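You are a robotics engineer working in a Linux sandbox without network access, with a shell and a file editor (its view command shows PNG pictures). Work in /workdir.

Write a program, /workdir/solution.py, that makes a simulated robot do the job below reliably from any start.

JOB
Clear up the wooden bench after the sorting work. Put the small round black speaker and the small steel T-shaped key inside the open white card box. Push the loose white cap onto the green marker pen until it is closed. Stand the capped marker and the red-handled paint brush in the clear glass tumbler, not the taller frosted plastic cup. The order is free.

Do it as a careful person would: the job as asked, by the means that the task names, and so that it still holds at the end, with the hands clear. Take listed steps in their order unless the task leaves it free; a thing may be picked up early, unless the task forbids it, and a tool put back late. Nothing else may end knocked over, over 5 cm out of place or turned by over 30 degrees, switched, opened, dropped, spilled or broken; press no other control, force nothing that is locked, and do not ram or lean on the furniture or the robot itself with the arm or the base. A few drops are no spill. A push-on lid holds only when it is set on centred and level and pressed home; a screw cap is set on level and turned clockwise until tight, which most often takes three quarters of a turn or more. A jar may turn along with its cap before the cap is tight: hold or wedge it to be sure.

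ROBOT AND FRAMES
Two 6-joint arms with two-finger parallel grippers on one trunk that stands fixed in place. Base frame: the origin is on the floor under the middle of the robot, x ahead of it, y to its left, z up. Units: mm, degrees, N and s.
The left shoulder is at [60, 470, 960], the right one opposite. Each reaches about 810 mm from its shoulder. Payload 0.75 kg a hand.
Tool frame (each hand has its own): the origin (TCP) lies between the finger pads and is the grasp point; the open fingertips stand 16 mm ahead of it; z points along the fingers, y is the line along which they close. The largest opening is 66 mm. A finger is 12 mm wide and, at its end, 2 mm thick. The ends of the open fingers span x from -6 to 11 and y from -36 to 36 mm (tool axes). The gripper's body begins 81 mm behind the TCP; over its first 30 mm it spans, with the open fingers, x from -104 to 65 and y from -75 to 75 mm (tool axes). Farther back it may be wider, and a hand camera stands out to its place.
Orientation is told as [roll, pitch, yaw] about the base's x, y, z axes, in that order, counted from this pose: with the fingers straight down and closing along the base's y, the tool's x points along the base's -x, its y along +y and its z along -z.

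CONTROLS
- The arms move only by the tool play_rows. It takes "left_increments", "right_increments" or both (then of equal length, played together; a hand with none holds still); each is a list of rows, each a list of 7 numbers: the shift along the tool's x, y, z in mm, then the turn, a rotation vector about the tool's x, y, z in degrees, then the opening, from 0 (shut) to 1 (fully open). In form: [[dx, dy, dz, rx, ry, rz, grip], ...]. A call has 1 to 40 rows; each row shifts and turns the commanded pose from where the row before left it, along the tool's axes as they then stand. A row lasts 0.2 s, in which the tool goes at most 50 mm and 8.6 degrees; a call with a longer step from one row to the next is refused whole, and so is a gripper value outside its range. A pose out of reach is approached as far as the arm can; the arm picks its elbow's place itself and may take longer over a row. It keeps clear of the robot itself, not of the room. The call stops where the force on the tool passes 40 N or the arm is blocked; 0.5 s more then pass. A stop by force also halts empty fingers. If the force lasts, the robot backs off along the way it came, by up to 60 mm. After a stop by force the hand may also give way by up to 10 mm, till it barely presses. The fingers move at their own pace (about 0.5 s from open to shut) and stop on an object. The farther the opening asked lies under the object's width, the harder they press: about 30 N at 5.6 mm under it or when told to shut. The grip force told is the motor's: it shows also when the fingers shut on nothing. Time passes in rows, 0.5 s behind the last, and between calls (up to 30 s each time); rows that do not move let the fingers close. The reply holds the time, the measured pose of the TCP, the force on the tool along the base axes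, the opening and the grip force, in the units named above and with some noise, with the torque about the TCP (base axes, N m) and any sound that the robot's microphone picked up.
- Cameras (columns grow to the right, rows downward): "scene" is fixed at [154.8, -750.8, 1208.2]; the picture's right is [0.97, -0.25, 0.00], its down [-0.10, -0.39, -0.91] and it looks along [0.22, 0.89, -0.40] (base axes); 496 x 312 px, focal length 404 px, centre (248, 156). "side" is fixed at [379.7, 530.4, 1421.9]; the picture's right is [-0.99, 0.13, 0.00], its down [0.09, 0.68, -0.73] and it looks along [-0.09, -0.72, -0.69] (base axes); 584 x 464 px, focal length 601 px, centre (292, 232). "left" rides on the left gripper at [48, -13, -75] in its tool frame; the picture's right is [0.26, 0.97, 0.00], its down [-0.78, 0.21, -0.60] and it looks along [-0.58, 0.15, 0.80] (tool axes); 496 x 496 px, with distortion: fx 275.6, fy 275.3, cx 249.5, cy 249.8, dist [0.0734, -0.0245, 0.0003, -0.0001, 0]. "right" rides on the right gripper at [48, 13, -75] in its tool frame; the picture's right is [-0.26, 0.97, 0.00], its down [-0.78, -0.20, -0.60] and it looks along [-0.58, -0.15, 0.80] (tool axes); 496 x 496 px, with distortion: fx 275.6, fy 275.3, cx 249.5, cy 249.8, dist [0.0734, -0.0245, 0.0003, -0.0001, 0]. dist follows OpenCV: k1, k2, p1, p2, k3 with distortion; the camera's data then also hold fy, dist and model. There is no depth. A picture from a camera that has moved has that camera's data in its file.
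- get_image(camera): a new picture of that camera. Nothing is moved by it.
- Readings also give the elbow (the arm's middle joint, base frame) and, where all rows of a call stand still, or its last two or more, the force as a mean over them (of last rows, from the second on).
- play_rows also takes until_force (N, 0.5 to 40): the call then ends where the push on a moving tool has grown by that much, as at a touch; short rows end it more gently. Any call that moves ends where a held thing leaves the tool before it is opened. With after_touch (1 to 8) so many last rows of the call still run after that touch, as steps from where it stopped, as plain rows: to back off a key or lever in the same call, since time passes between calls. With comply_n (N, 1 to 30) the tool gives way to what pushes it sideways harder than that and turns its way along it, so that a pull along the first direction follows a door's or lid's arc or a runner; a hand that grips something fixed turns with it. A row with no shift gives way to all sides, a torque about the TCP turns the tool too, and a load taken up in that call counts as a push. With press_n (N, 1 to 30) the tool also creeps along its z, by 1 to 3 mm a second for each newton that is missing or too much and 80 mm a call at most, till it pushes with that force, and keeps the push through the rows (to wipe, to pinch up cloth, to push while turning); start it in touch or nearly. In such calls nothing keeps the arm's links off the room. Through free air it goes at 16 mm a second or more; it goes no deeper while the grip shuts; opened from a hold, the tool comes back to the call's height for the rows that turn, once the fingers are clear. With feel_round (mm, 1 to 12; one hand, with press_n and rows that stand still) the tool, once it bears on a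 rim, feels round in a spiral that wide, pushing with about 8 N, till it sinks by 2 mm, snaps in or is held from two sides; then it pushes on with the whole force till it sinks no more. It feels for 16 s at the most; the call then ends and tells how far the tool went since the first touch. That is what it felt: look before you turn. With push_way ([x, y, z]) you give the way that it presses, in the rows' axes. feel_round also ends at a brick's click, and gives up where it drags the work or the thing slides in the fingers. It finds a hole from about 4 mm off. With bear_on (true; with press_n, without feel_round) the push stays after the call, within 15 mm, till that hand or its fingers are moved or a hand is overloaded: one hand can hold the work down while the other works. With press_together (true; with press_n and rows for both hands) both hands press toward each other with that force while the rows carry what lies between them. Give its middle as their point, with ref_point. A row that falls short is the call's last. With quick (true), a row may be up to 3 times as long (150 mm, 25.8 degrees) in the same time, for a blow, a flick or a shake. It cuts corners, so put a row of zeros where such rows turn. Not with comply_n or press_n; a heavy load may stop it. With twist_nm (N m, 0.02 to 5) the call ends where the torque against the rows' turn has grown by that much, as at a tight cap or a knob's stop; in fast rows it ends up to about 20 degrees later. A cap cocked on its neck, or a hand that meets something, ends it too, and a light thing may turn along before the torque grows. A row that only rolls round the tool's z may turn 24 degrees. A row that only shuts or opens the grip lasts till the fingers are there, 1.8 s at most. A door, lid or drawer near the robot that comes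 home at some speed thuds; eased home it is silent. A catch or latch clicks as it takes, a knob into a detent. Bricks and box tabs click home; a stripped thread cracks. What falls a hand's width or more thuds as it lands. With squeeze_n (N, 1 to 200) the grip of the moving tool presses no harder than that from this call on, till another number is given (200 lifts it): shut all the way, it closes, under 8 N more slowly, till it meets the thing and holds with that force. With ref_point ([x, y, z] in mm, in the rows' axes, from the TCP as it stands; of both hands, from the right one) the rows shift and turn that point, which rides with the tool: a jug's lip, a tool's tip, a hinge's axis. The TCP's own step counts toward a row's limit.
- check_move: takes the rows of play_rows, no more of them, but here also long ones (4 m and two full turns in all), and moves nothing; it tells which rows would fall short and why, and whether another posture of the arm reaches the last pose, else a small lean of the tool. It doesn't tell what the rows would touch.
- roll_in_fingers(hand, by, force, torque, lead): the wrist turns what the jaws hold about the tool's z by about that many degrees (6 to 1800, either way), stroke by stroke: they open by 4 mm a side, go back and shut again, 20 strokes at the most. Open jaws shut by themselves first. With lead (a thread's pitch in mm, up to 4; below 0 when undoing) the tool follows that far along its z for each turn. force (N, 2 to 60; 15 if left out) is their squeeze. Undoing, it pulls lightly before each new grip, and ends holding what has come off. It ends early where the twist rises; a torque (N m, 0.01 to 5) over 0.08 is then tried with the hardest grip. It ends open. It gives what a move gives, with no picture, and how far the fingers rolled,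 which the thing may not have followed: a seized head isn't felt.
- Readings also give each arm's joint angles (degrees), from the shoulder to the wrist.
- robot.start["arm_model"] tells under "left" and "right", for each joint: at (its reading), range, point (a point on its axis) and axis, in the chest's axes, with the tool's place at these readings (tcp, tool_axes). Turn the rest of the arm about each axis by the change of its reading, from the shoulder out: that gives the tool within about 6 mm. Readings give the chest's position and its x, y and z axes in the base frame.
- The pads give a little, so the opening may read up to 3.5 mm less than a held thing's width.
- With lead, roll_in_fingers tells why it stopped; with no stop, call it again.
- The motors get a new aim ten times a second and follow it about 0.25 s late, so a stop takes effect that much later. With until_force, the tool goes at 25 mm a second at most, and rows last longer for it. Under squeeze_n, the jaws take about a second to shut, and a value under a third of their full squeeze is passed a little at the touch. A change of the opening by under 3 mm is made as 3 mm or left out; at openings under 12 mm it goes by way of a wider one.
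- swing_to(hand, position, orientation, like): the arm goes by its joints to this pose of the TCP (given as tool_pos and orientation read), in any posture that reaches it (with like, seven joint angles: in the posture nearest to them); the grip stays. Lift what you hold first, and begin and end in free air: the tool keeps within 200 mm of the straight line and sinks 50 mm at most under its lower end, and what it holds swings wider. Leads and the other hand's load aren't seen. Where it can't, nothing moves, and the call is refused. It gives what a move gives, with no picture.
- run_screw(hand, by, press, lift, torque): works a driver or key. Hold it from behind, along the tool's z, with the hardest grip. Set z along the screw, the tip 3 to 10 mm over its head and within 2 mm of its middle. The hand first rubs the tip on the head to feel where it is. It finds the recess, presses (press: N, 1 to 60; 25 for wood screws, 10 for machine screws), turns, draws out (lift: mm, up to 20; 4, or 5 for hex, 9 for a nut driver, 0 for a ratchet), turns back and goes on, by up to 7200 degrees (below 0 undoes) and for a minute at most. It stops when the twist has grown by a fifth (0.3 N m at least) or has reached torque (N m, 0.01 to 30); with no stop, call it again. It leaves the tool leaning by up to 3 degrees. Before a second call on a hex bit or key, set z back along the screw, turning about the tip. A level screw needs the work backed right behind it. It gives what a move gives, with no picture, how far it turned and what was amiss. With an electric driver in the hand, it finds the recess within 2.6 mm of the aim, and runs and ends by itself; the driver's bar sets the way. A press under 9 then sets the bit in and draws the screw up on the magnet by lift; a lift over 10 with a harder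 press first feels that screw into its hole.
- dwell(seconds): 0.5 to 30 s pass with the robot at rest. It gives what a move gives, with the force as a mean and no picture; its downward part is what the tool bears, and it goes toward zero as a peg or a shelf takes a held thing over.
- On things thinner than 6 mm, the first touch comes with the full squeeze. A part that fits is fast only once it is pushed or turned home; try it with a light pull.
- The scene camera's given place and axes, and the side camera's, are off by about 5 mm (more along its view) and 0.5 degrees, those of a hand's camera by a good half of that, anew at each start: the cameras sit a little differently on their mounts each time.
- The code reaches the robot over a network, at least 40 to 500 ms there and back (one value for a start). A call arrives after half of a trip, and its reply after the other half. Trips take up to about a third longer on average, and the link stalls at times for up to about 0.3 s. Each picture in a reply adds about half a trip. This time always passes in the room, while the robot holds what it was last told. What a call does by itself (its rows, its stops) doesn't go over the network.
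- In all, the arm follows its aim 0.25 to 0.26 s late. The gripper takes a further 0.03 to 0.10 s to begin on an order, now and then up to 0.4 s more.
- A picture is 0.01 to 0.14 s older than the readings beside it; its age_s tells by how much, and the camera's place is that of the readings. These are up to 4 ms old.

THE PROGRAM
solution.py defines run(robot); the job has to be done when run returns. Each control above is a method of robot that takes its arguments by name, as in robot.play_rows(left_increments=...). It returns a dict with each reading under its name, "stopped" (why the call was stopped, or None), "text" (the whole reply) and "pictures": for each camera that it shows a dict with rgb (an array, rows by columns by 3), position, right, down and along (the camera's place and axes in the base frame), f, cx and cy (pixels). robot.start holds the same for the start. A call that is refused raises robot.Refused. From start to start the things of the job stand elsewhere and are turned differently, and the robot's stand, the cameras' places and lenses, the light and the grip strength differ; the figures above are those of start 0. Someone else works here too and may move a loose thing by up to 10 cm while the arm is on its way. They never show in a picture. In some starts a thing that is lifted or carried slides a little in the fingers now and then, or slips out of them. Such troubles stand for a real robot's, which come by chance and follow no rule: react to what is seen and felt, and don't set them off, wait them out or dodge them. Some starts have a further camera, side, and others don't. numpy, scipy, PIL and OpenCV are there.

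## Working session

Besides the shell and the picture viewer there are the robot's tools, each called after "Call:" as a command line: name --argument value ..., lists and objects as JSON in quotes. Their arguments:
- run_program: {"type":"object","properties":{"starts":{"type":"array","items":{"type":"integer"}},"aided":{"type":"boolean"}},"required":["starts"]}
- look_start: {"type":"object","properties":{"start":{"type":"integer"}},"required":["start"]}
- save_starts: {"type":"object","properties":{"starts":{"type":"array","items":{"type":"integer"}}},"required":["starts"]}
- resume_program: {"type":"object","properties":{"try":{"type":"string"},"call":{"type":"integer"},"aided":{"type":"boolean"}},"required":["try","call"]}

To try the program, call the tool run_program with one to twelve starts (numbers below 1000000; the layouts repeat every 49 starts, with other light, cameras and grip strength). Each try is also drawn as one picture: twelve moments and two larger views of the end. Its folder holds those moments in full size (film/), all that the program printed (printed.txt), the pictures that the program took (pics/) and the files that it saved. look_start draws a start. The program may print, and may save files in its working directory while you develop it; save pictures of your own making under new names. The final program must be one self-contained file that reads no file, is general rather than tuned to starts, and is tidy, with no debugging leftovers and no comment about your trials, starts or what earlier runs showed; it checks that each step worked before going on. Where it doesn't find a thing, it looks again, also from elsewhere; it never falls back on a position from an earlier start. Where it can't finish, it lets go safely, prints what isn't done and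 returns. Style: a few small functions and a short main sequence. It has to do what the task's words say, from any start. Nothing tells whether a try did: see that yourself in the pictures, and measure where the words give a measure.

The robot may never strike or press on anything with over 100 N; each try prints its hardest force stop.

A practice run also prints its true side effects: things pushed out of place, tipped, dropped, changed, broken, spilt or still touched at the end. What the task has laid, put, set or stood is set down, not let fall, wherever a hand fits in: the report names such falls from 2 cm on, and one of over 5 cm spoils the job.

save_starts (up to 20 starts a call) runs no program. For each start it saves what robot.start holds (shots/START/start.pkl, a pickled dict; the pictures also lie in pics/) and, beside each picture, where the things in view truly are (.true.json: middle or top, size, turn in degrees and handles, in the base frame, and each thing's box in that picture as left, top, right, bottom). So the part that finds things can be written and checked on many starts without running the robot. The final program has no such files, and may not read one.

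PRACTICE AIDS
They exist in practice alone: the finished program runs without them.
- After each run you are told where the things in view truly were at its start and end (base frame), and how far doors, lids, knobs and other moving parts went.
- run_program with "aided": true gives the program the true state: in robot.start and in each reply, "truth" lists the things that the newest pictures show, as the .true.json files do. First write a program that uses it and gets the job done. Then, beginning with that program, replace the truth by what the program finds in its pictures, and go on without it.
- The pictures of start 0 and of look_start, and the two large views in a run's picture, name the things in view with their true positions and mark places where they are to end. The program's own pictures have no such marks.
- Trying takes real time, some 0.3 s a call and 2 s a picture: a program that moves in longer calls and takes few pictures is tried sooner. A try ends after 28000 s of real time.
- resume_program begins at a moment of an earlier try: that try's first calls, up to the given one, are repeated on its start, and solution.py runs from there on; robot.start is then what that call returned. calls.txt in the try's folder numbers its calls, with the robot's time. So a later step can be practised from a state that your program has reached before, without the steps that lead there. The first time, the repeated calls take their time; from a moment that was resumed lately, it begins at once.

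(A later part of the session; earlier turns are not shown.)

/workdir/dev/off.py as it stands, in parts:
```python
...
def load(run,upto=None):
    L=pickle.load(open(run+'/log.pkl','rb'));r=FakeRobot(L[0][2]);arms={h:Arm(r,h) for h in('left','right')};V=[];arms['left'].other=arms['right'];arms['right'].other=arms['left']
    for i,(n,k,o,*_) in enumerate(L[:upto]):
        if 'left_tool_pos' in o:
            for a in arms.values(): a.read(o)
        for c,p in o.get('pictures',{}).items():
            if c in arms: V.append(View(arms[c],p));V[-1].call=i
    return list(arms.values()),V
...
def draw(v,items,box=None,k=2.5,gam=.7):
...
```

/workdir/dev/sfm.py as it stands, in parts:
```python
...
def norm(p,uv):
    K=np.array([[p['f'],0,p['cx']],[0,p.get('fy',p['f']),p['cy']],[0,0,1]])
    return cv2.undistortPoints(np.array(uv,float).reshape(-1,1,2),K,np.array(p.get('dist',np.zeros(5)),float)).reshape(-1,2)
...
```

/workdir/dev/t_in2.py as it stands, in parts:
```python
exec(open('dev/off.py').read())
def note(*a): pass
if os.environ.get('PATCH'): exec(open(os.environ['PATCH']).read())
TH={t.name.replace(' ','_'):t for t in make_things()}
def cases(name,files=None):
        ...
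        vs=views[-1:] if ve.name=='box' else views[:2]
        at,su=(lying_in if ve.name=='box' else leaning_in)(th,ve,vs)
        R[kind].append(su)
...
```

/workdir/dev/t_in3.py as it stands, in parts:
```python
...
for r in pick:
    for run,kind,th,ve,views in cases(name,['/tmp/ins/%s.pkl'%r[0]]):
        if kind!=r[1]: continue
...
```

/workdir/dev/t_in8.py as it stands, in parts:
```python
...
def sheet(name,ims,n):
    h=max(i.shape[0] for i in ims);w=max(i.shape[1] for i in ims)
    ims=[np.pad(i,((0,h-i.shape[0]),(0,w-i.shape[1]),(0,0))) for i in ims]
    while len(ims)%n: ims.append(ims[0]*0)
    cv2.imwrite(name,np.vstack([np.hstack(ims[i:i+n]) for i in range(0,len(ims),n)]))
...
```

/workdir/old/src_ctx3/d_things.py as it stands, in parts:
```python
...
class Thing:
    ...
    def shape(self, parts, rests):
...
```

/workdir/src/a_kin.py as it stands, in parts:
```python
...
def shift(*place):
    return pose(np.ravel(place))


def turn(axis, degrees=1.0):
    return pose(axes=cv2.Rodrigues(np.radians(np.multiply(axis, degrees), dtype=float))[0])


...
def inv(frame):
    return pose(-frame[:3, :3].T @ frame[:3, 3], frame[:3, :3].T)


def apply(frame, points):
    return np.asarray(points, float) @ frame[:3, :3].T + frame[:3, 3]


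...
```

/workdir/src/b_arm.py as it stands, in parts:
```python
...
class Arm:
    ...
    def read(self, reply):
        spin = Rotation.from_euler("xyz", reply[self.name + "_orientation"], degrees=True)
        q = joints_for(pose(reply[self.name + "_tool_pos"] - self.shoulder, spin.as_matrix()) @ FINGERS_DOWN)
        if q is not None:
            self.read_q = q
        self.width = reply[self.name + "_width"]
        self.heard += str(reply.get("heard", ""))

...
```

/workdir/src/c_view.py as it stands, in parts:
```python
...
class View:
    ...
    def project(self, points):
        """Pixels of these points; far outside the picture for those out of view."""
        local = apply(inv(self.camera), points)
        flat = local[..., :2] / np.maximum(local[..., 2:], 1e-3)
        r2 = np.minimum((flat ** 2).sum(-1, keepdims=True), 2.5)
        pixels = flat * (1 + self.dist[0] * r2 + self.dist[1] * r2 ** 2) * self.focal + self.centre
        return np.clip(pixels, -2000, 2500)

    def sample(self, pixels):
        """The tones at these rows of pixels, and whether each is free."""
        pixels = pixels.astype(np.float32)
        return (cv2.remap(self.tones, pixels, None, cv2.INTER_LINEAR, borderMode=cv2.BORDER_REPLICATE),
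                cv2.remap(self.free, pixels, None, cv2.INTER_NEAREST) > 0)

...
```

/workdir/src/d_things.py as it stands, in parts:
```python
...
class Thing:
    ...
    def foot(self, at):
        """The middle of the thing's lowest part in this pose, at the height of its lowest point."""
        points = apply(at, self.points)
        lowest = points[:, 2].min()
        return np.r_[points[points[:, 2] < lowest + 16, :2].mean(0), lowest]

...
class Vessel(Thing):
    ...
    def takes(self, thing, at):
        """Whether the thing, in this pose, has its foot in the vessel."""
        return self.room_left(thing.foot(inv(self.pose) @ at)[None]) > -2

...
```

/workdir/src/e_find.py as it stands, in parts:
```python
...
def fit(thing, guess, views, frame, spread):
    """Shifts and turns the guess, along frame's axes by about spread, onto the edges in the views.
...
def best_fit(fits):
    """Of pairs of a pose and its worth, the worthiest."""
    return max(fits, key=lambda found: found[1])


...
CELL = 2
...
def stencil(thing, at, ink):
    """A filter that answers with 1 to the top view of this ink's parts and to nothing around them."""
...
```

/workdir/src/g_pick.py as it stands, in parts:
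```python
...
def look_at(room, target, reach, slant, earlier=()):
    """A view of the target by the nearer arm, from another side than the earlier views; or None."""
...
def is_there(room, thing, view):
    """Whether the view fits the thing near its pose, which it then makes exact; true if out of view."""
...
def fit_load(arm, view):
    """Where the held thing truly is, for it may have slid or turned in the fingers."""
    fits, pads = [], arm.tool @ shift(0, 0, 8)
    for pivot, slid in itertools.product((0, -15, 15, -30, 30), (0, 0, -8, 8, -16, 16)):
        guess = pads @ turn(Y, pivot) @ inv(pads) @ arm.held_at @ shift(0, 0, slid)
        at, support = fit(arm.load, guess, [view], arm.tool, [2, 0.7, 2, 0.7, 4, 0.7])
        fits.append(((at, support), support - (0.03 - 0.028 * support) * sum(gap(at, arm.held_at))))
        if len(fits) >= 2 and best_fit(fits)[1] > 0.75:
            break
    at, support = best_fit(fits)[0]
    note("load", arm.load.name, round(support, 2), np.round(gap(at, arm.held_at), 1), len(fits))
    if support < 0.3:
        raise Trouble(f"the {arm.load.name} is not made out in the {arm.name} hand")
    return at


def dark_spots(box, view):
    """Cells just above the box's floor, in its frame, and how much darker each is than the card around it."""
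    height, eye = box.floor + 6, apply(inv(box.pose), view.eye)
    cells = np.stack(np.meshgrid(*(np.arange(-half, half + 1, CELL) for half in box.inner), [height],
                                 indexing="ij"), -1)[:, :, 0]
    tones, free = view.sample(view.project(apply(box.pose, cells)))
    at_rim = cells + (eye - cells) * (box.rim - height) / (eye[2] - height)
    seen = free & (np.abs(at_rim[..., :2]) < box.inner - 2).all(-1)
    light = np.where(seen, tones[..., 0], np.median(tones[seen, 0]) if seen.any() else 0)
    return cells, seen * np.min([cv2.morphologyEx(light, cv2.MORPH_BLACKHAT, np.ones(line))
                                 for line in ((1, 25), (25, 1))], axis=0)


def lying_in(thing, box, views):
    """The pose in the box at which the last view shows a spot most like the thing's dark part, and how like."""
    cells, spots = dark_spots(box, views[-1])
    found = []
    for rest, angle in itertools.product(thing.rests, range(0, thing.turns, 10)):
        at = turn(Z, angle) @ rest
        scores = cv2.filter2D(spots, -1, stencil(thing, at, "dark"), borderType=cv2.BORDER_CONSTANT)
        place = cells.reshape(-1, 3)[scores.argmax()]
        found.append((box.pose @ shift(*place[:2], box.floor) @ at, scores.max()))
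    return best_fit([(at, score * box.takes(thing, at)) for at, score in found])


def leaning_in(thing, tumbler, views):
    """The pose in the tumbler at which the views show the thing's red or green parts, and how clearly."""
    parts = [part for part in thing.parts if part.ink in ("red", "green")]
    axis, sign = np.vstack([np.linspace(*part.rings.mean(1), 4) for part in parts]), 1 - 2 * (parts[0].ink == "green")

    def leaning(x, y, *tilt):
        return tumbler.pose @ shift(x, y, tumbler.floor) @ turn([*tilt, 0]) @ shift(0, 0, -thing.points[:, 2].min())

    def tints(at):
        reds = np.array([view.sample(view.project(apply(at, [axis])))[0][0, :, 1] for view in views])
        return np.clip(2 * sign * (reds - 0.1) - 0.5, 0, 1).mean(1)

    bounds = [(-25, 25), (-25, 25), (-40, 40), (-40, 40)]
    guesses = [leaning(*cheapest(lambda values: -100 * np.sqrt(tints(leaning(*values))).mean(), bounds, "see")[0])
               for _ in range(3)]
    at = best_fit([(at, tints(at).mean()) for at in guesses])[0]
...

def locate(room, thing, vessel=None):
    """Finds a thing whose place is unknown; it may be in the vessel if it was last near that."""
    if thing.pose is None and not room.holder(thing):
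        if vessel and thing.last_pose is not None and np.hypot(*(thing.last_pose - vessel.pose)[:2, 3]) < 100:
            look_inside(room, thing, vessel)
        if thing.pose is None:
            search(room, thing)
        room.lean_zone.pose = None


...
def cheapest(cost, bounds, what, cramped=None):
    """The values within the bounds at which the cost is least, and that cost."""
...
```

View /workdir/v/p.png

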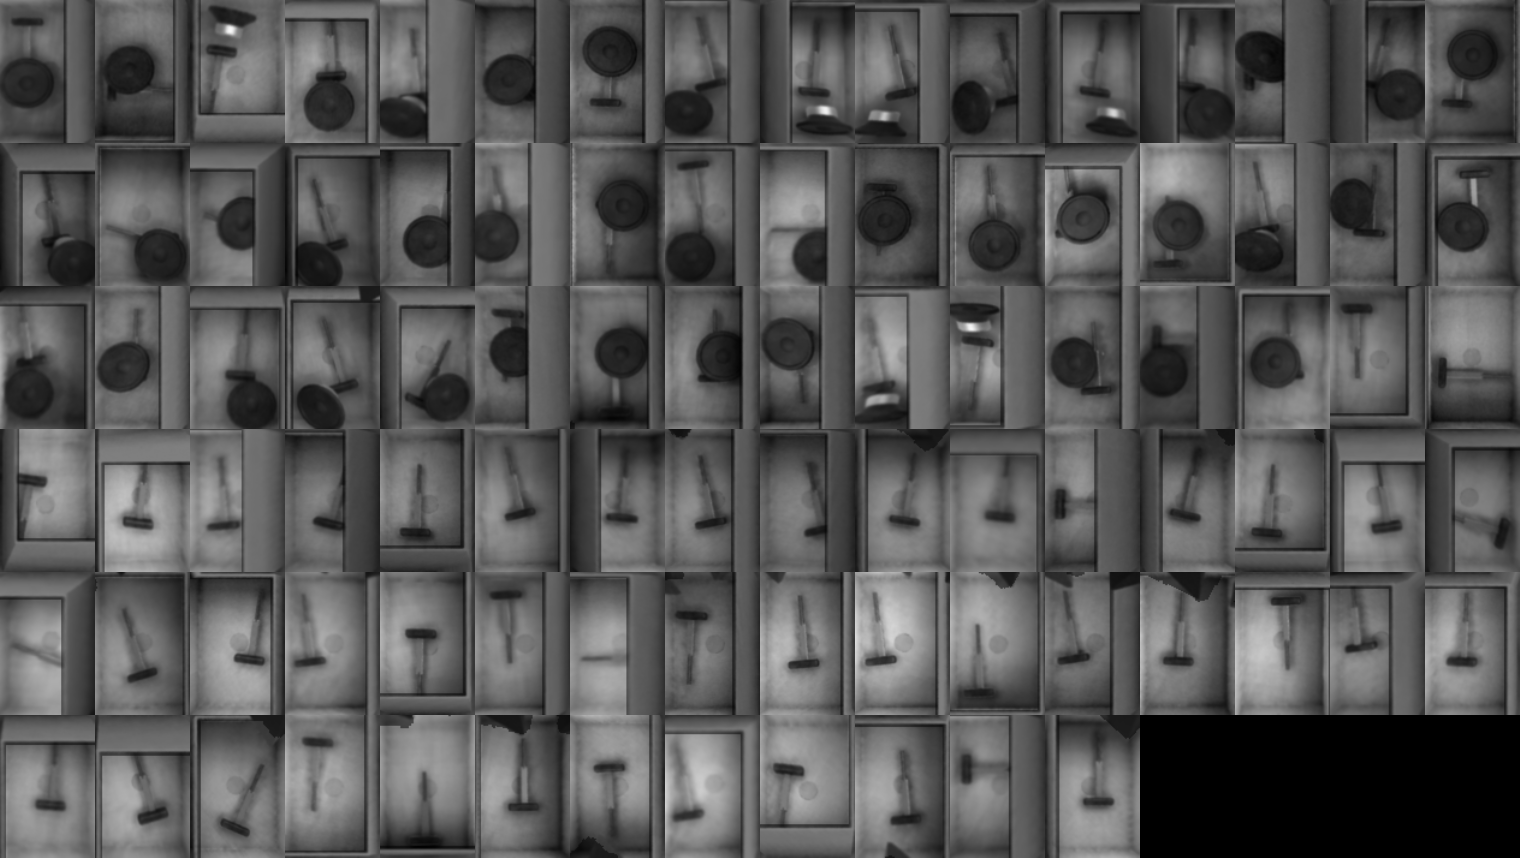

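```bash
cd /workdir && export OMP_NUM_THREADS=1 && cat > dev/t_in9.py <<'EOF'
import sys
A=sys.argv[1:];sys.argv=sys.argv[:1];exec(open('dev/t_in2.py').read())
C=pickle.load(open('/tmp/floors.pkl','rb'))
def sil(thing,at,cell):
    half=int(np.abs(apply(at,thing.points)[:,:2]).max()/cell)+5
    inside=np.zeros((2*half+1,)*2,np.uint8)
    for part in thing.parts:
        if part.ink=='dark':
            hull=cv2.convexHull((16*(apply(at,part.corners)[:,1::-1]/cell+half)).astype(np.int32))
            cv2.fillConvexPoly(inside,hull,255,cv2.LINE_8,4)
    return inside/255.
for cell in (2,1):
 K={n:[sil(TH[n],turn(Z,a)@r,cell) for r in TH[n].rests for a in range(0,TH[n].turns,10)] for n in C}
 for blur in (0.01,1.2):
  for c in (0.03,0.08):
   for n in C:
    R=dict(pos=[],neg=[])
    for k,r,l,s in C[n]+([x for x in C['key'] if x[0]=='neg'] if n=='speaker' else []):
        l=ndimage.gaussian_filter(l,blur)[::cell,::cell];s=s[::cell,::cell]
        g=np.array(np.gradient(l))/cell;g=s*g/(np.hypot(*g)+c)
        div=np.gradient(g[0],axis=0)+np.gradient(g[1],axis=1)
        R[k].append(max(cv2.filter2D(div,-1,m/np.hypot(*np.gradient(m)).sum(),borderType=cv2.BORDER_CONSTANT).max() for m in K[n]))
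    print(cell,blur,c,n,'pos',np.sort(R['pos'])[:9],'neg',np.sort(R['neg'])[-6:],flush=True)
EOF
python3 dev/t_in9.py
```

```text
2 0.01 0.03 key pos [0.54 0.57 0.58 0.64 0.64 0.64 0.65 0.67 0.69] neg [0.54 0.55 0.56 0.57 0.57 0.6 ]
2 0.01 0.03 speaker pos [0.42 0.43 0.44 0.44 0.48 0.49 0.5  0.52 0.53] neg [0.51 0.53 0.53 0.54 0.57 0.58]
2 0.01 0.08 key pos [0.35 0.37 0.39 0.45 0.46 0.5  0.51 0.52 0.52] neg [0.36 0.37 0.38 0.39 0.4  0.42]
2 0.01 0.08 speaker pos [0.29 0.33 0.33 0.33 0.36 0.36 0.39 0.4  0.4 ] neg [0.34 0.35 0.37 0.37 0.38 0.4 ]
2 1.2 0.03 key pos [0.52 0.57 0.58 0.64 0.64 0.65 0.68 0.68 0.69] neg [0.53 0.55 0.56 0.56 0.57 0.58]
2 1.2 0.03 speaker pos [0.43 0.45 0.46 0.49 0.49 0.5  0.5  0.52 0.52] neg [0.5  0.51 0.51 0.51 0.54 0.56]
2 1.2 0.08 key pos [0.33 0.37 0.38 0.44 0.44 0.49 0.51 0.52 0.52] neg [0.34 0.36 0.37 0.39 0.4  0.4 ]
2 1.2 0.08 speaker pos [0.31 0.32 0.35 0.36 0.36 0.36 0.37 0.37 0.39] neg [0.33 0.34 0.34 0.34 0.36 0.37]
1 0.01 0.03 key pos [0.59 0.61 0.63 0.66 0.67 0.68 0.72 0.72 0.73] neg [0.57 0.59 0.6  0.61 0.62 0.63]
1 0.01 0.03 speaker pos [0.44 0.44 0.45 0.46 0.46 0.47 0.48 0.5  0.51] neg [0.5  0.54 0.54 0.54 0.56 0.58]
1 0.01 0.08 key pos [0.4  0.41 0.46 0.5  0.51 0.56 0.6  0.61 0.61] neg [0.41 0.42 0.43 0.44 0.44 0.45]
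1 0.01 0.08 speaker pos [0.31 0.33 0.35 0.35 0.37 0.38 0.39 0.4  0.41] neg [0.35 0.37 0.37 0.38 0.38 0.41]
1 1.2 0.03 key pos [0.57 0.62 0.63 0.69 0.69 0.7  0.72 0.73 0.73] neg [0.57 0.59 0.59 0.6  0.61 0.62]
1 1.2 0.03 speaker pos [0.42 0.44 0.46 0.47 0.48 0.48 0.49 0.49 0.52] neg [0.5  0.5  0.5  0.51 0.54 0.55]
1 1.2 0.08 key pos [0.37 0.42 0.44 0.49 0.5  0.54 0.55 0.57 0.57] neg [0.4  0.4  0.42 0.42 0.42 0.44]
1 1.2 0.08 speaker pos [0.32 0.33 0.34 0.34 0.36 0.37 0.37 0.37 0.39] neg [0.33 0.34 0.34 0.35 0.36 0.36]
```

```bash
cd /workdir && export OMP_NUM_THREADS=1 && cat > dev/t_in9.py <<'EOF'
import sys
A=sys.argv[1:];sys.argv=sys.argv[:1];exec(open('dev/t_in2.py').read())
C=pickle.load(open('/tmp/floors.pkl','rb'))
def sil(thing,at,cell):
    half=int(np.abs(apply(at,thing.points)[:,:2]).max()/cell)+5
    inside=np.zeros((2*half+1,)*2,np.uint8)
    for part in thing.parts:
        if part.ink=='dark':
            hull=cv2.convexHull((16*(apply(at,part.corners)[:,1::-1]/cell+half)).astype(np.int32))
            cv2.fillConvexPoly(inside,hull,255,cv2.LINE_8,4)
    return inside/255.
for cell in (2,):
 K={n:[[sil(TH[n],turn(Z,a)@r,cell) for a in range(0,TH[n].turns,10)] for r in TH[n].rests] for n in C}
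 for hp in (0,1):
  for c in (0.03,0.08):
   for n in C:
    R=dict(pos=[],neg=[])
    for k,r,l,s in C[n]+([x for x in C['key'] if x[0]=='neg'] if n=='speaker' else []):
        l=l[::cell,::cell];s=s[::cell,::cell]
        g=np.array(np.gradient(l))/cell
        if hp: g=g-ndimage.median_filter(g,(1,7,7))
        g=s*g/(np.hypot(*g)+c)
        div=np.gradient(g[0],axis=0)+np.gradient(g[1],axis=1)
        R[k].append([max(cv2.filter2D(div,-1,m/np.hypot(*np.gradient(m)).sum(),borderType=cv2.BORDER_CONSTANT).max() for m in ms) for ms in K[n]])
    P,N=np.array(R['pos']),np.array(R['neg'])
    print(cell,hp,c,n,'flat pos',np.sort(P[:,0])[:16],'neg',np.sort(N[:,0])[-6:],flush=True)
    if n=='speaker': 
        o=np.argsort(P[:,0])[:16];print('        tipped pos',P[o,2:].max(1),'neg',np.sort(N[:,2:].max(1))[-6:],o)
EOF
python3 dev/t_in9.py
```

```text
2 0 0.03 key flat pos [0.54 0.57 0.58 0.64 0.64 0.64 0.65 0.67 0.69 0.69 0.69 0.7  0.7  0.72 0.72 0.72] neg [0.54 0.55 0.56 0.57 0.57 0.6 ]
2 0 0.03 speaker flat pos [0.34 0.39 0.4  0.4  0.41 0.42 0.43 0.43 0.46 0.47 0.47 0.48 0.48 0.5  0.53 0.53] neg [0.41 0.42 0.45 0.46 0.46 0.47]
        tipped pos [0.43 0.57 0.49 0.52 0.44 0.39 0.54 0.44 0.62 0.62 0.54 0.54 0.47 0.4  0.56 0.5 ] neg [0.51 0.53 0.53 0.54 0.57 0.58] [19  9 42 35 16 39  2  4  8 11 24 18 29 37 41 13]
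2 0 0.08 key flat pos [0.35 0.37 0.39 0.45 0.46 0.5  0.51 0.52 0.52 0.53 0.53 0.55 0.55 0.55 0.56 0.56] neg [0.36 0.37 0.38 0.39 0.4  0.42]
2 0 0.08 speaker flat pos [0.23 0.27 0.28 0.3  0.31 0.32 0.33 0.33 0.33 0.34 0.36 0.37 0.38 0.38 0.4  0.41] neg [0.27 0.28 0.29 0.31 0.31 0.32]
        tipped pos [0.29 0.42 0.36 0.39 0.41 0.33 0.31 0.3  0.45 0.45 0.35 0.4  0.42 0.41 0.31 0.37] neg [0.34 0.35 0.37 0.37 0.38 0.4 ] [19  9 42  2 35  4 16 39  8 11 29 41 18 24 37 25]
2 1 0.03 key flat pos [0.43 0.47 0.47 0.51 0.54 0.55 0.57 0.58 0.58 0.59 0.59 0.6  0.61 0.62 0.62 0.62] neg [0.35 0.37 0.37 0.38 0.39 0.43]
2 1 0.03 speaker flat pos [0.17 0.17 0.19 0.22 0.24 0.25 0.26 0.27 0.28 0.31 0.35 0.36 0.36 0.37 0.38 0.39] neg [0.22 0.23 0.23 0.23 0.25 0.26]
        tipped pos [0.26 0.35 0.29 0.3  0.35 0.39 0.27 0.37 0.26 0.37 0.32 0.42 0.39 0.39 0.41 0.4 ] neg [0.3  0.31 0.31 0.32 0.32 0.36] [ 9 11 41 42 19 35  4  2  8 29 16 39 17 12 10  7]
2 1 0.08 key flat pos [0.26 0.29 0.33 0.35 0.36 0.37 0.41 0.42 0.43 0.44 0.45 0.45 0.45 0.46 0.46 0.46] neg [0.23 0.23 0.26 0.26 0.27 0.29]
2 1 0.08 speaker flat pos [0.12 0.13 0.14 0.17 0.19 0.19 0.2  0.2  0.2  0.24 0.26 0.26 0.27 0.27 0.29 0.29] neg [0.16 0.16 0.16 0.17 0.17 0.17]
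        tipped pos [0.23 0.26 0.19 0.24 0.27 0.2  0.22 0.31 0.29 0.28 0.28 0.28 0.32 0.23 0.3  0.3 ] neg [0.21 0.21 0.22 0.23 0.23 0.23] [ 9 11 41 42 19  4  8 35  2 29 12 17 39 16 10  7]
```

```bash
cd /workdir && export OMP_NUM_THREADS=1 && cat > dev/t_in10.py <<'EOF'
import sys
A=sys.argv[1:];sys.argv=sys.argv[:1];exec(open('dev/t_in2.py').read())
C=pickle.load(open('/tmp/floors.pkl','rb'))
def spots(l,s,terms,tol):
    x,y=np.meshgrid(np.linspace(-1,1,l.shape[0]),np.linspace(-1,1,l.shape[1]),indexing='ij')
    B=np.stack([x**i*y**j for i,j in terms],-1);w=s.copy()
    for _ in range(12):
        d=B@np.linalg.lstsq(B[w],l[w],rcond=None)[0]-l
        w=s&(d<tol)&(d>-.5)
    return (d*s).astype('f4')
Q=[(0,0),(1,0),(0,1),(2,0),(0,2),(1,1)]
K={n:[stencil(TH[n],turn(Z,a)@r,'dark') for r in TH[n].rests for a in range(0,TH[n].turns,10)] for n in C}
for tn,terms in (('quad',Q),('x4',Q+[(4,0)]),):
 for tol in (.05,.12):
  for n in C:
    R=dict(pos=[],neg=[])
    for k,r,l,s in C[n]+([x for x in C['key'] if x[0]=='neg'] if n=='speaker' else []):
        d=spots(l[4:-4:2,4:-4:2],s[4:-4:2,4:-4:2],terms,tol)
        R[k].append([max(cv2.filter2D(d,-1,m,borderType=cv2.BORDER_CONSTANT).max() for m in K[n]),max(cv2.filter2D(d,-1,np.maximum(m,0),borderType=cv2.BORDER_CONSTANT).max() for m in K[n]),
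                     *(cv2.erode(d,cv2.getStructuringElement(cv2.MORPH_ELLIPSE,(D,D)),borderValue=0).max() for D in ((5,7) if n=='speaker' else (2,)))])
    P,N=np.array(R['pos']),np.array(R['neg'])
    for j in range(P.shape[1]): print(tn,tol,n,j,'pos',np.sort(P[:,j])[:10],'neg',np.sort(N[:,j])[-6:],flush=True)
EOF
python3 dev/t_in10.py
```

```text
quad 0.05 key 0 pos [0.26 0.28 0.4  0.55 0.58 0.6  0.65 0.66 0.67 0.67] neg [0.21 0.22 0.28 0.28 0.31 0.36]
quad 0.05 key 1 pos [0.36 0.45 0.65 0.84 0.85 0.85 0.86 0.86 0.87 0.88] neg [0.34 0.37 0.37 0.41 0.53 0.55]
quad 0.05 key 2 pos [0.46 0.55 1.03 1.05 1.11 1.11 1.12 1.12 1.12 1.13] neg [0.41 0.47 0.52 0.58 0.66 0.72]
quad 0.05 speaker 0 pos [0.37 0.39 0.4  0.43 0.46 0.46 0.56 0.56 0.58 0.59] neg [0.42 0.43 0.44 0.44 0.45 0.45]
quad 0.05 speaker 1 pos [0.66 0.76 0.81 0.83 0.84 0.86 0.88 0.88 0.88 0.88] neg [0.5  0.51 0.51 0.56 0.57 0.63]
quad 0.05 speaker 2 pos [0.77 0.78 0.83 0.84 0.84 0.86 0.86 0.86 0.86 0.87] neg [0.84 0.86 0.87 0.88 0.9  0.98]
quad 0.05 speaker 3 pos [0.61 0.72 0.77 0.77 0.79 0.8  0.81 0.82 0.82 0.83] neg [0.55 0.55 0.55 0.56 0.57 0.65]
quad 0.12 key 0 pos [0.26 0.28 0.43 0.55 0.62 0.63 0.66 0.68 0.68 0.68] neg [0.17 0.17 0.18 0.18 0.26 0.33]
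quad 0.12 key 1 pos [0.35 0.42 0.64 0.78 0.79 0.79 0.8  0.82 0.83 0.84] neg [0.16 0.19 0.21 0.22 0.38 0.45]
quad 0.12 key 2 pos [0.45 0.52 0.95 1.   1.03 1.05 1.07 1.08 1.09 1.1 ] neg [0.28 0.31 0.31 0.35 0.54 0.62]
quad 0.12 speaker 0 pos [0.38 0.45 0.47 0.48 0.48 0.49 0.49 0.5  0.54 0.59] neg [0.44 0.44 0.44 0.44 0.44 0.44]
quad 0.12 speaker 1 pos [0.5  0.56 0.62 0.62 0.68 0.7  0.74 0.76 0.76 0.79] neg [0.47 0.48 0.49 0.5  0.5  0.54]
quad 0.12 speaker 2 pos [0.7  0.72 0.77 0.78 0.82 0.82 0.83 0.84 0.85 0.85] neg [0.79 0.81 0.85 0.86 0.9  0.95]
quad 0.12 speaker 3 pos [0.5  0.64 0.67 0.7  0.73 0.76 0.77 0.77 0.78 0.78] neg [0.5  0.53 0.54 0.54 0.54 0.57]
x4 0.05 key 0 pos [0.26 0.28 0.41 0.55 0.58 0.6  0.65 0.66 0.67 0.67] neg [0.19 0.21 0.23 0.25 0.31 0.36]
x4 0.05 key 1 pos [0.41 0.46 0.62 0.81 0.84 0.85 0.85 0.85 0.86 0.88] neg [0.28 0.28 0.31 0.33 0.42 0.55]
x4 0.05 key 2 pos [0.5  0.56 1.03 1.04 1.08 1.09 1.1  1.1  1.11 1.12] neg [0.37 0.4  0.44 0.46 0.58 0.72]
x4 0.05 speaker 0 pos [0.32 0.35 0.37 0.38 0.44 0.44 0.44 0.46 0.48 0.5 ] neg [0.44 0.44 0.44 0.44 0.45 0.45]
x4 0.05 speaker 1 pos [0.53 0.6  0.61 0.64 0.65 0.67 0.78 0.8  0.8  0.8 ] neg [0.5  0.51 0.51 0.53 0.54 0.56]
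x4 0.05 speaker 2 pos [0.68 0.73 0.75 0.76 0.77 0.78 0.79 0.8  0.81 0.85] neg [0.84 0.84 0.85 0.9  0.92 0.97]
x4 0.05 speaker 3 pos [0.53 0.58 0.6  0.61 0.61 0.67 0.74 0.75 0.75 0.75] neg [0.54 0.55 0.56 0.57 0.57 0.6 ]
x4 0.12 key 0 pos [0.26 0.28 0.41 0.55 0.62 0.63 0.66 0.68 0.68 0.68] neg [0.17 0.18 0.18 0.19 0.23 0.33]
x4 0.12 key 1 pos [0.36 0.42 0.62 0.79 0.79 0.79 0.8  0.8  0.81 0.82] neg [0.17 0.2  0.21 0.24 0.3  0.45]
x4 0.12 key 2 pos [0.46 0.52 0.95 1.   1.04 1.05 1.06 1.06 1.08 1.1 ] neg [0.3  0.31 0.32 0.34 0.43 0.62]
x4 0.12 speaker 0 pos [0.32 0.38 0.44 0.44 0.45 0.47 0.5  0.51 0.51 0.51] neg [0.44 0.44 0.44 0.45 0.45 0.45]
x4 0.12 speaker 1 pos [0.43 0.47 0.51 0.54 0.56 0.61 0.64 0.65 0.68 0.69] neg [0.48 0.48 0.49 0.49 0.5  0.5 ]
x4 0.12 speaker 2 pos [0.56 0.72 0.74 0.75 0.76 0.76 0.76 0.77 0.77 0.81] neg [0.81 0.82 0.84 0.87 0.9  0.95]
x4 0.12 speaker 3 pos [0.32 0.55 0.59 0.67 0.69 0.69 0.7  0.7  0.7  0.71] neg [0.51 0.52 0.52 0.54 0.57 0.58]
```

```bash
cd /workdir && export OMP_NUM_THREADS=1 && python3 - <<'EOF'
s=open('src/g_pick.py').read()
a=s.index('def dark_spots');b=s.index('def locate')
new='''def dark_spots(box, view):
    """Cells just above the box's floor, in its frame, and how much darker each is than the shaded card."""
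    height, eye = box.floor + 6, apply(inv(box.pose), view.eye)
    x, y = np.meshgrid(*(np.arange(-half, half + 1, CELL) for half in box.inner), indexing="ij")
    cells = np.stack([x, y, np.full(x.shape, height)], -1)
    tones, free = view.sample(view.project(apply(box.pose, cells)))
    at_rim = cells + (eye - cells) * (box.rim - height) / (eye[2] - height)
    seen = card = free & (np.abs(at_rim[..., :2]) < box.inner - 2).all(-1)
    shading = np.stack([x ** i * y ** j for i in range(3) for j in range(3 - i)], -1)
    for _ in range(12):
        dark = shading @ np.linalg.lstsq(shading[card], tones[card, 0], rcond=None)[0] - tones[..., 0]
        card = seen & (dark > -0.5) & (dark < 0.06)
    return cells, seen * np.minimum(dark, 1)


def lying_in(thing, box, views):
    """The pose in the box at which the last view shows the thing's dark part, or None."""
    cells, spots = dark_spots(box, views[-1])
    found = []
    for rest, angle in itertools.product(thing.rests, range(0, thing.turns, 10)):
        at = turn(Z, angle) @ rest
        shape = np.maximum(stencil(thing, at, "dark"), 0)
        darkness = cv2.filter2D(spots, -1, shape, borderType=cv2.BORDER_CONSTANT)
        at = box.pose @ shift(*cells.reshape(-1, 3)[darkness.argmax(), :2], box.floor) @ at
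        found.append((at, darkness.max() * box.takes(thing, at)))
    at, darkness = best_fit(found)
    note("inside", thing.name, round(darkness, 2), thing.foot(inv(box.pose) @ at).round())
    return at if darkness > 0.62 else None


def leaning_in(thing, tumbler, views):
    """The pose in the tumbler at which two or more views show the thing's red or green parts, or None."""
    parts = [part for part in thing.parts if part.ink in ("red", "green")]
    axis = np.vstack([np.linspace(*part.rings.mean(1), 4) for part in parts])
    sign, end = 1 if parts[0].ink == "red" else -1, thing.points[:, 2].min()

    def leaning(x, y, *tilt):
        return tumbler.pose @ shift(x, y, tumbler.floor) @ turn([*tilt, 0]) @ shift(0, 0, -end)

    def tints(at):
        reds = np.array([view.sample(view.project(apply(at, [axis])))[0][0, :, 1] for view in views])
        return np.clip(3 * sign * (reds - 0.1) - 1, 0, 1).mean(1)

    def guess():
        bounds = [(-25, 25), (-25, 25), (-40, 40), (-40, 40)]
        return leaning(*cheapest(lambda values: -100 * np.sqrt(tints(leaning(*values))).mean(), bounds, "see")[0])

    if len(views) < 2:
        return None
    at = max((guess() for _ in range(3)), key=lambda at: tints(at).mean())
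    fits = [(at @ turn(Z, spin), 0) for spin in range(0, 180, 30)]
    for _ in range(2):
        fits = [fit(thing, at, views, at, [3, 3, 3, 4, 4, 10]) for at, _ in fits]
    at = best_fit(fits)[0]
    note("inside", thing.name, round(np.sort(tints(at))[-2], 2), thing.foot(inv(tumbler.pose) @ at).round())
    return at if np.sort(tints(at))[-2] > 0.15 and tumbler.takes(thing, at) else None


def look_inside(room, thing, vessel):
    """Looks into the vessel from several sides till the thing is made out there."""
    make_out, slant = (leaning_in, (28, 48)) if vessel.name == "tumbler" else (lying_in, (0, 25))
    views = []
    for _ in range(5):
        view = look_at(room, vessel.middle, 130, slant, views)
        if view and is_there(room, vessel, view):
            views.append(view)
            thing.pose = make_out(thing, vessel, views)
            if thing.pose is not None:
                return


'''
open('src/g_pick.py','w').write(s[:a]+new+s[b:])
t=open('dev/t_in2.py').read()
t=t.replace("def note(*a): pass","LAST=[0]\ndef note(*a):\n    if a[0]=='inside': LAST[0]=a[2]")
t=t.replace("at,su=(lying_in if ve.name=='box' else leaning_in)(th,ve,vs)","at=(lying_in if ve.name=='box' else leaning_in)(th,ve,vs);su=LAST[0]\n        if kind=='pos' and at is None: print('miss',run,su)")
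open('dev/t_in2.py','w').write(t)
EOF
(python3 dev/t_in2.py key speaker brush > /tmp/a.txt 2>&1 &) ; python3 dev/t_in2.py capped_marker; sleep 100; cat /tmp/a.txt
```

```text
miss 027_145 0.05
miss 027_155 0.12
miss 034_185 0.12
miss 034_186 0.12
capped_marker pos [0.05 0.12 0.12 0.12 0.17 0.2  0.21 0.21 0.23 0.24 0.25 0.25 0.25 0.25 0.25 0.25 0.25 0.26 0.29 0.31 0.32 0.33 0.33 0.33 0.34 0.34 0.34 0.37 0.37 0.37 0.38 0.38 0.38 0.38 0.38 0.38 0.38 0.38 0.38
 0.4  0.43 0.43 0.44 0.48]
capped_marker neg [0. 0. 0. 0. 0. 0. 0. 0. 0. 0. 0. 0. 0. 0. 0. 0. 0. 0. 0. 0. 0. 0. 0. 0. 0. 0. 0. 0. 0. 0. 0. 0. 0. 0. 0. 0. 0. 0. 0. 0. 0. 0. 0. 0. 0. 0.]
0.5 s each
miss 028_151 0.6
miss 028_162 0.37
miss 033_167 0.45
key pos [0.37 0.45 0.6  0.79 0.79 0.81 0.81 0.81 0.82 0.83 0.84 0.84 0.85 0.85 0.85 0.85 0.86 0.86 0.86 0.86 0.86 0.86 0.86 0.86 0.87 0.88 0.88 0.88 0.89 0.89 0.89 0.89 0.89 0.89 0.9  0.9  0.9  0.91 0.91
 0.92 0.92 0.92 0.92 0.93 0.96 0.97]
key neg [0.03 0.04 0.04 0.05 0.05 0.06 0.06 0.07 0.07 0.07 0.07 0.07 0.07 0.07 0.07 0.07 0.08 0.08 0.08 0.08 0.08 0.08 0.09 0.09 0.09 0.09 0.1  0.1  0.1  0.1  0.1  0.1  0.1  0.11 0.11 0.13 0.14 0.18 0.19
 0.27 0.28 0.3  0.33 0.34 0.51 0.54]
0.0 s each
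speaker pos [0.64 0.76 0.77 0.78 0.79 0.81 0.85 0.85 0.85 0.85 0.86 0.86 0.86 0.86 0.87 0.87 0.87 0.87 0.88 0.88 0.89 0.9  0.9  0.91 0.91 0.92 0.92 0.93 0.93 0.93 0.94 0.96 0.96 0.96 0.96 0.96 0.96 0.96 0.96
 0.96 0.97 0.97 0.98 0.98 1.   1.  ]
speaker neg [0.21 0.25 0.31 0.36 0.38 0.38 0.38 0.39 0.39 0.39 0.4  0.4  0.4  0.41 0.41 0.41 0.41 0.41 0.42 0.42 0.43 0.43 0.43 0.43 0.43 0.44 0.44 0.44 0.45 0.45 0.45 0.45 0.46 0.46 0.46 0.46 0.46 0.46 0.46
 0.47 0.47 0.47 0.48 0.52 0.54 0.6 ]
0.0 s each
miss 027_148 0.0
miss 027_155 0.0
miss 028_156 0.0
miss 033_166 0.0
miss 034_180 0.0
brush pos [0.   0.   0.   0.   0.   0.2  0.27 0.29 0.3  0.32 0.36 0.37 0.41 0.42 0.43 0.44 0.45 0.46 0.47 0.5  0.5  0.51 0.51 0.51 0.52 0.53 0.53 0.55 0.56 0.58 0.58 0.61 0.64 0.65 0.66 0.67 0.7  0.75 0.76
 0.83 0.87 0.96]
brush neg [0.   0.   0.   0.   0.   0.   0.   0.   0.   0.   0.   0.   0.   0.   0.   0.   0.   0.   0.   0.   0.   0.   0.   0.   0.   0.   0.   0.   0.   0.   0.   0.   0.   0.   0.   0.   0.   0.   0.
 0.   0.   0.   0.   0.07]
0.8 s each
```

```bash
cd /workdir && export OMP_NUM_THREADS=1 && sed -i 's/darkness > 0.62/darkness > 0.7/' src/g_pick.py && cat > dev/t_in11.py <<'EOF'
import sys
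A=sys.argv[1:];sys.argv=sys.argv[:1];exec(open('dev/t_in2.py').read())
src=open('src/g_pick.py').read();exec(src[src.index('def leaning_in'):src.index('def look_inside')].replace('> 0.15 and tumbler.takes(thing, at)','> -1'))
ims=[]
for name,runs in (('capped_marker','027_145 027_155 034_185 034_186'),('brush','027_148 027_155 028_156 033_166 034_180')):
  for r in runs.split():
    for run,kind,th,ve,views in cases(name,['/tmp/ins/%s.pkl'%r]):
        if kind!='pos': continue
        at=leaning_in(th,ve,views[:2])
        for v in views[:2]:
            try: im=cv2.resize(draw(v,[(th,at,(0,255,255)),(ve,ve.pose,(255,0,255))],None,2.5,1),(300,300))
            except ValueError: continue
            cv2.putText(im,'%s %d %.2f'%(run,len(views),LAST[0]),(3,15),0,.5,(0,0,255),2);ims.append(im)
sheet('v/p.png',ims,6)
EOF
python3 dev/t_in11.py
```

```text
(no output)
```

View /workdir/v/p.png

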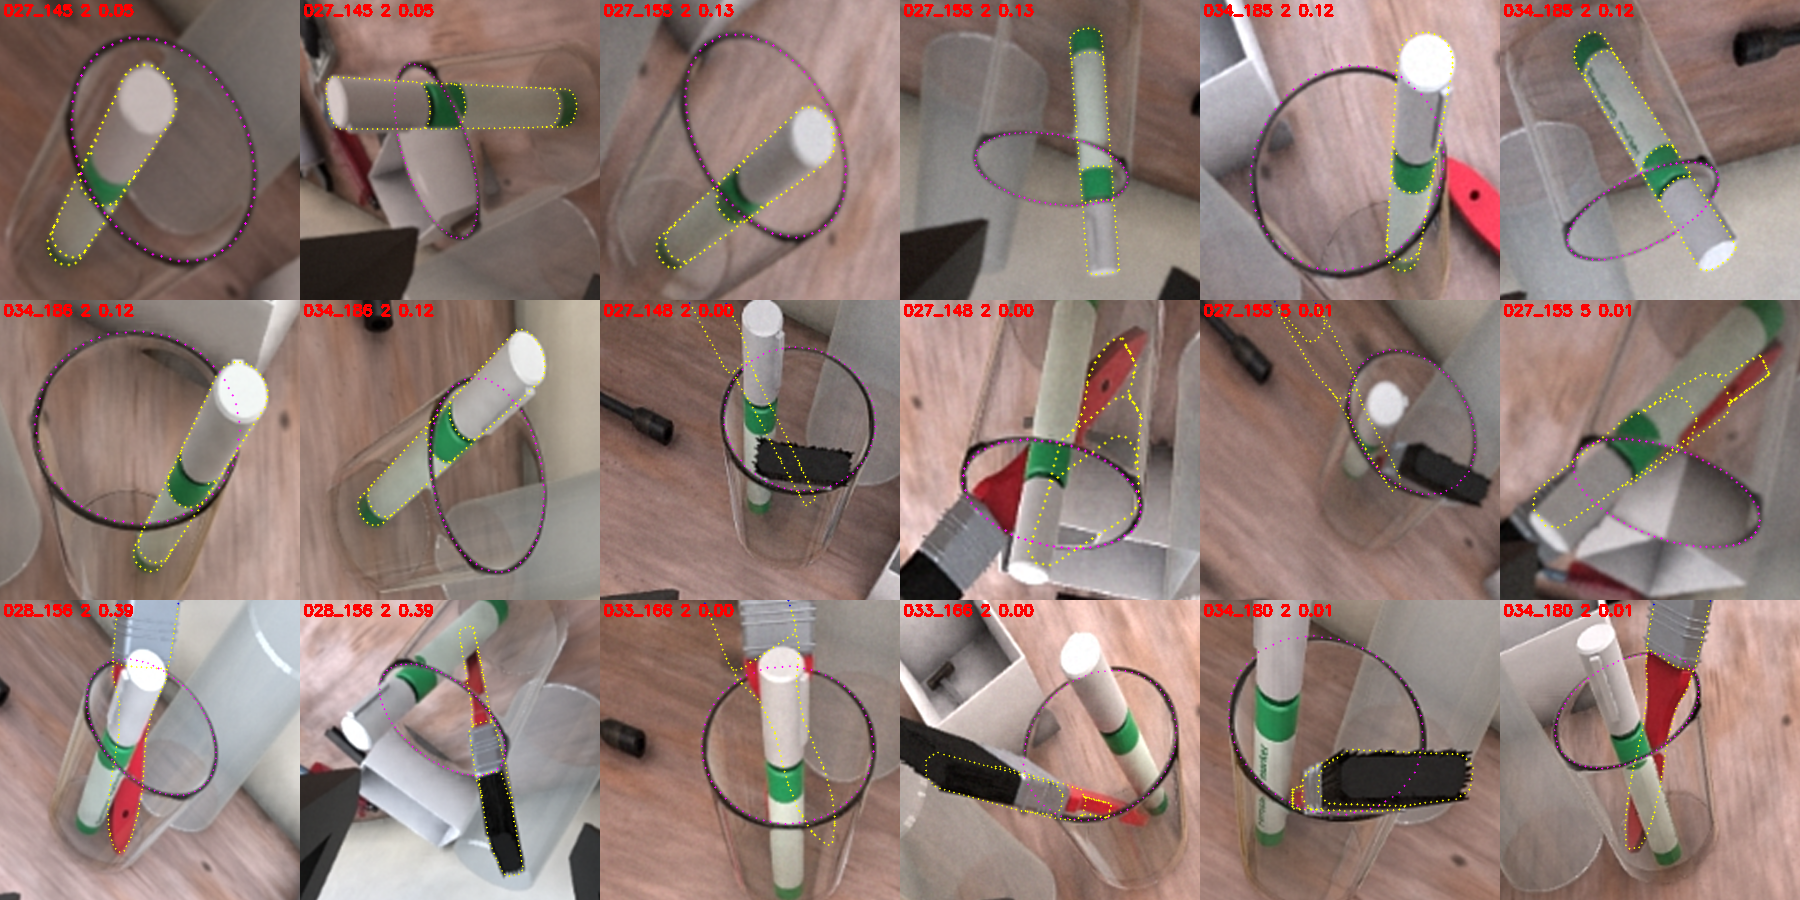

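```bash
cd /workdir && export OMP_NUM_THREADS=1 && python3 - <<'EOF'
s=open('src/g_pick.py').read()
old=s[s.index("    at = best_fit(fits)[0]\n    note(\"inside\", thing.name, round(np.sort(tints"):s.index('def look_inside')]
new='''    at, support = best_fit(fits)
    tint = np.percentile(tints(at), 50, method="lower")
    note("inside", thing.name, round(tint, 2), round(support, 2), thing.foot(inv(tumbler.pose) @ at).round())
    return at if tint > 0.1 and support > 0.3 and tumbler.takes(thing, at) else None


'''
s=s.replace(old,new).replace("at which two or more views show the thing's red","at which most views show the thing's red")
open('src/g_pick.py','w').write(s)
EOF
python3 -c "import numpy;print(numpy.__version__)"
cat > dev/t_in12.py <<'EOF'
import sys
A=sys.argv[1:];sys.argv=sys.argv[:1];exec(open('dev/t_in2.py').read())
L=[]
def note(*a):
    if a[0]=='inside': L.append(a[2:])
for name in A:
  out=[]
  for run,kind,th,ve,views in cases(name):
    if kind!='pos': continue
    rec=pickle.load(open('/tmp/ins/%s.pkl'%run,'rb'))
    at=leaning_in(th,ve,views[:2]);out.append((L[-1][0],L[-1][1],np.linalg.norm(L[-1][2]-rec['pos'][name][2]),at is not None))
  o=np.array(out,float);print(name,o[:,3].mean());print(o[np.argsort(o[:,1])][:12].T);print(np.sort(o[o[:,3]>0,2]))
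EOF
(python3 dev/t_in12.py brush > /tmp/a.txt 2>&1 &) ; python3 dev/t_in12.py capped_marker; sleep 30; cat /tmp/a.txt
```

```text
2.3.5
capped_marker 0.9772727272727273
[[ 0.44  0.42  0.25  0.37  0.12  0.16  0.2   0.25  0.32  0.12  0.12  0.4 ]
 [ 0.32  0.4   0.79  0.79  0.8   0.82  0.82  0.84  0.84  0.85  0.86  0.86]
 [29.29 25.57  0.    1.    1.    1.    1.41  5.    1.    1.    1.    1.  ]
 [ 1.    1.    1.    1.    1.    1.    1.    1.    1.    1.    1.    1.  ]]
[ 0.    0.    0.    0.    0.    0.    0.    0.    0.    0.    0.    0.    0.    0.    0.    1.    1.    1.    1.    1.    1.    1.    1.    1.    1.    1.    1.    1.    1.    1.    1.    1.    1.
  1.    1.41  1.41  1.41  1.41  1.41  2.    5.   25.57 29.29]
brush 0.8809523809523809
[[ 0.    0.16  0.    0.    0.48  0.31  0.42  0.39  0.28  0.49  0.2   0.57]
 [ 0.21  0.23  0.27  0.28  0.4   0.43  0.45  0.47  0.47  0.5   0.52  0.57]
 [ 4.9   8.94 11.83 24.92 12.69  8.06  1.73 12.69 20.49 16.88  3.74 16.43]
 [ 0.    0.    0.    0.    1.    1.    1.    1.    1.    1.    1.    1.  ]]
[ 1.    1.    1.    1.    1.    1.41  1.41  1.41  1.73  1.73  2.    2.    2.24  2.24  2.45  2.45  2.83  3.74  3.74  4.    4.12  5.1   7.21  7.81  8.06 10.2  11.05 12.69 12.69 12.85 15.26 15.26 16.25
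 16.43 16.88 20.49 27.86]
```

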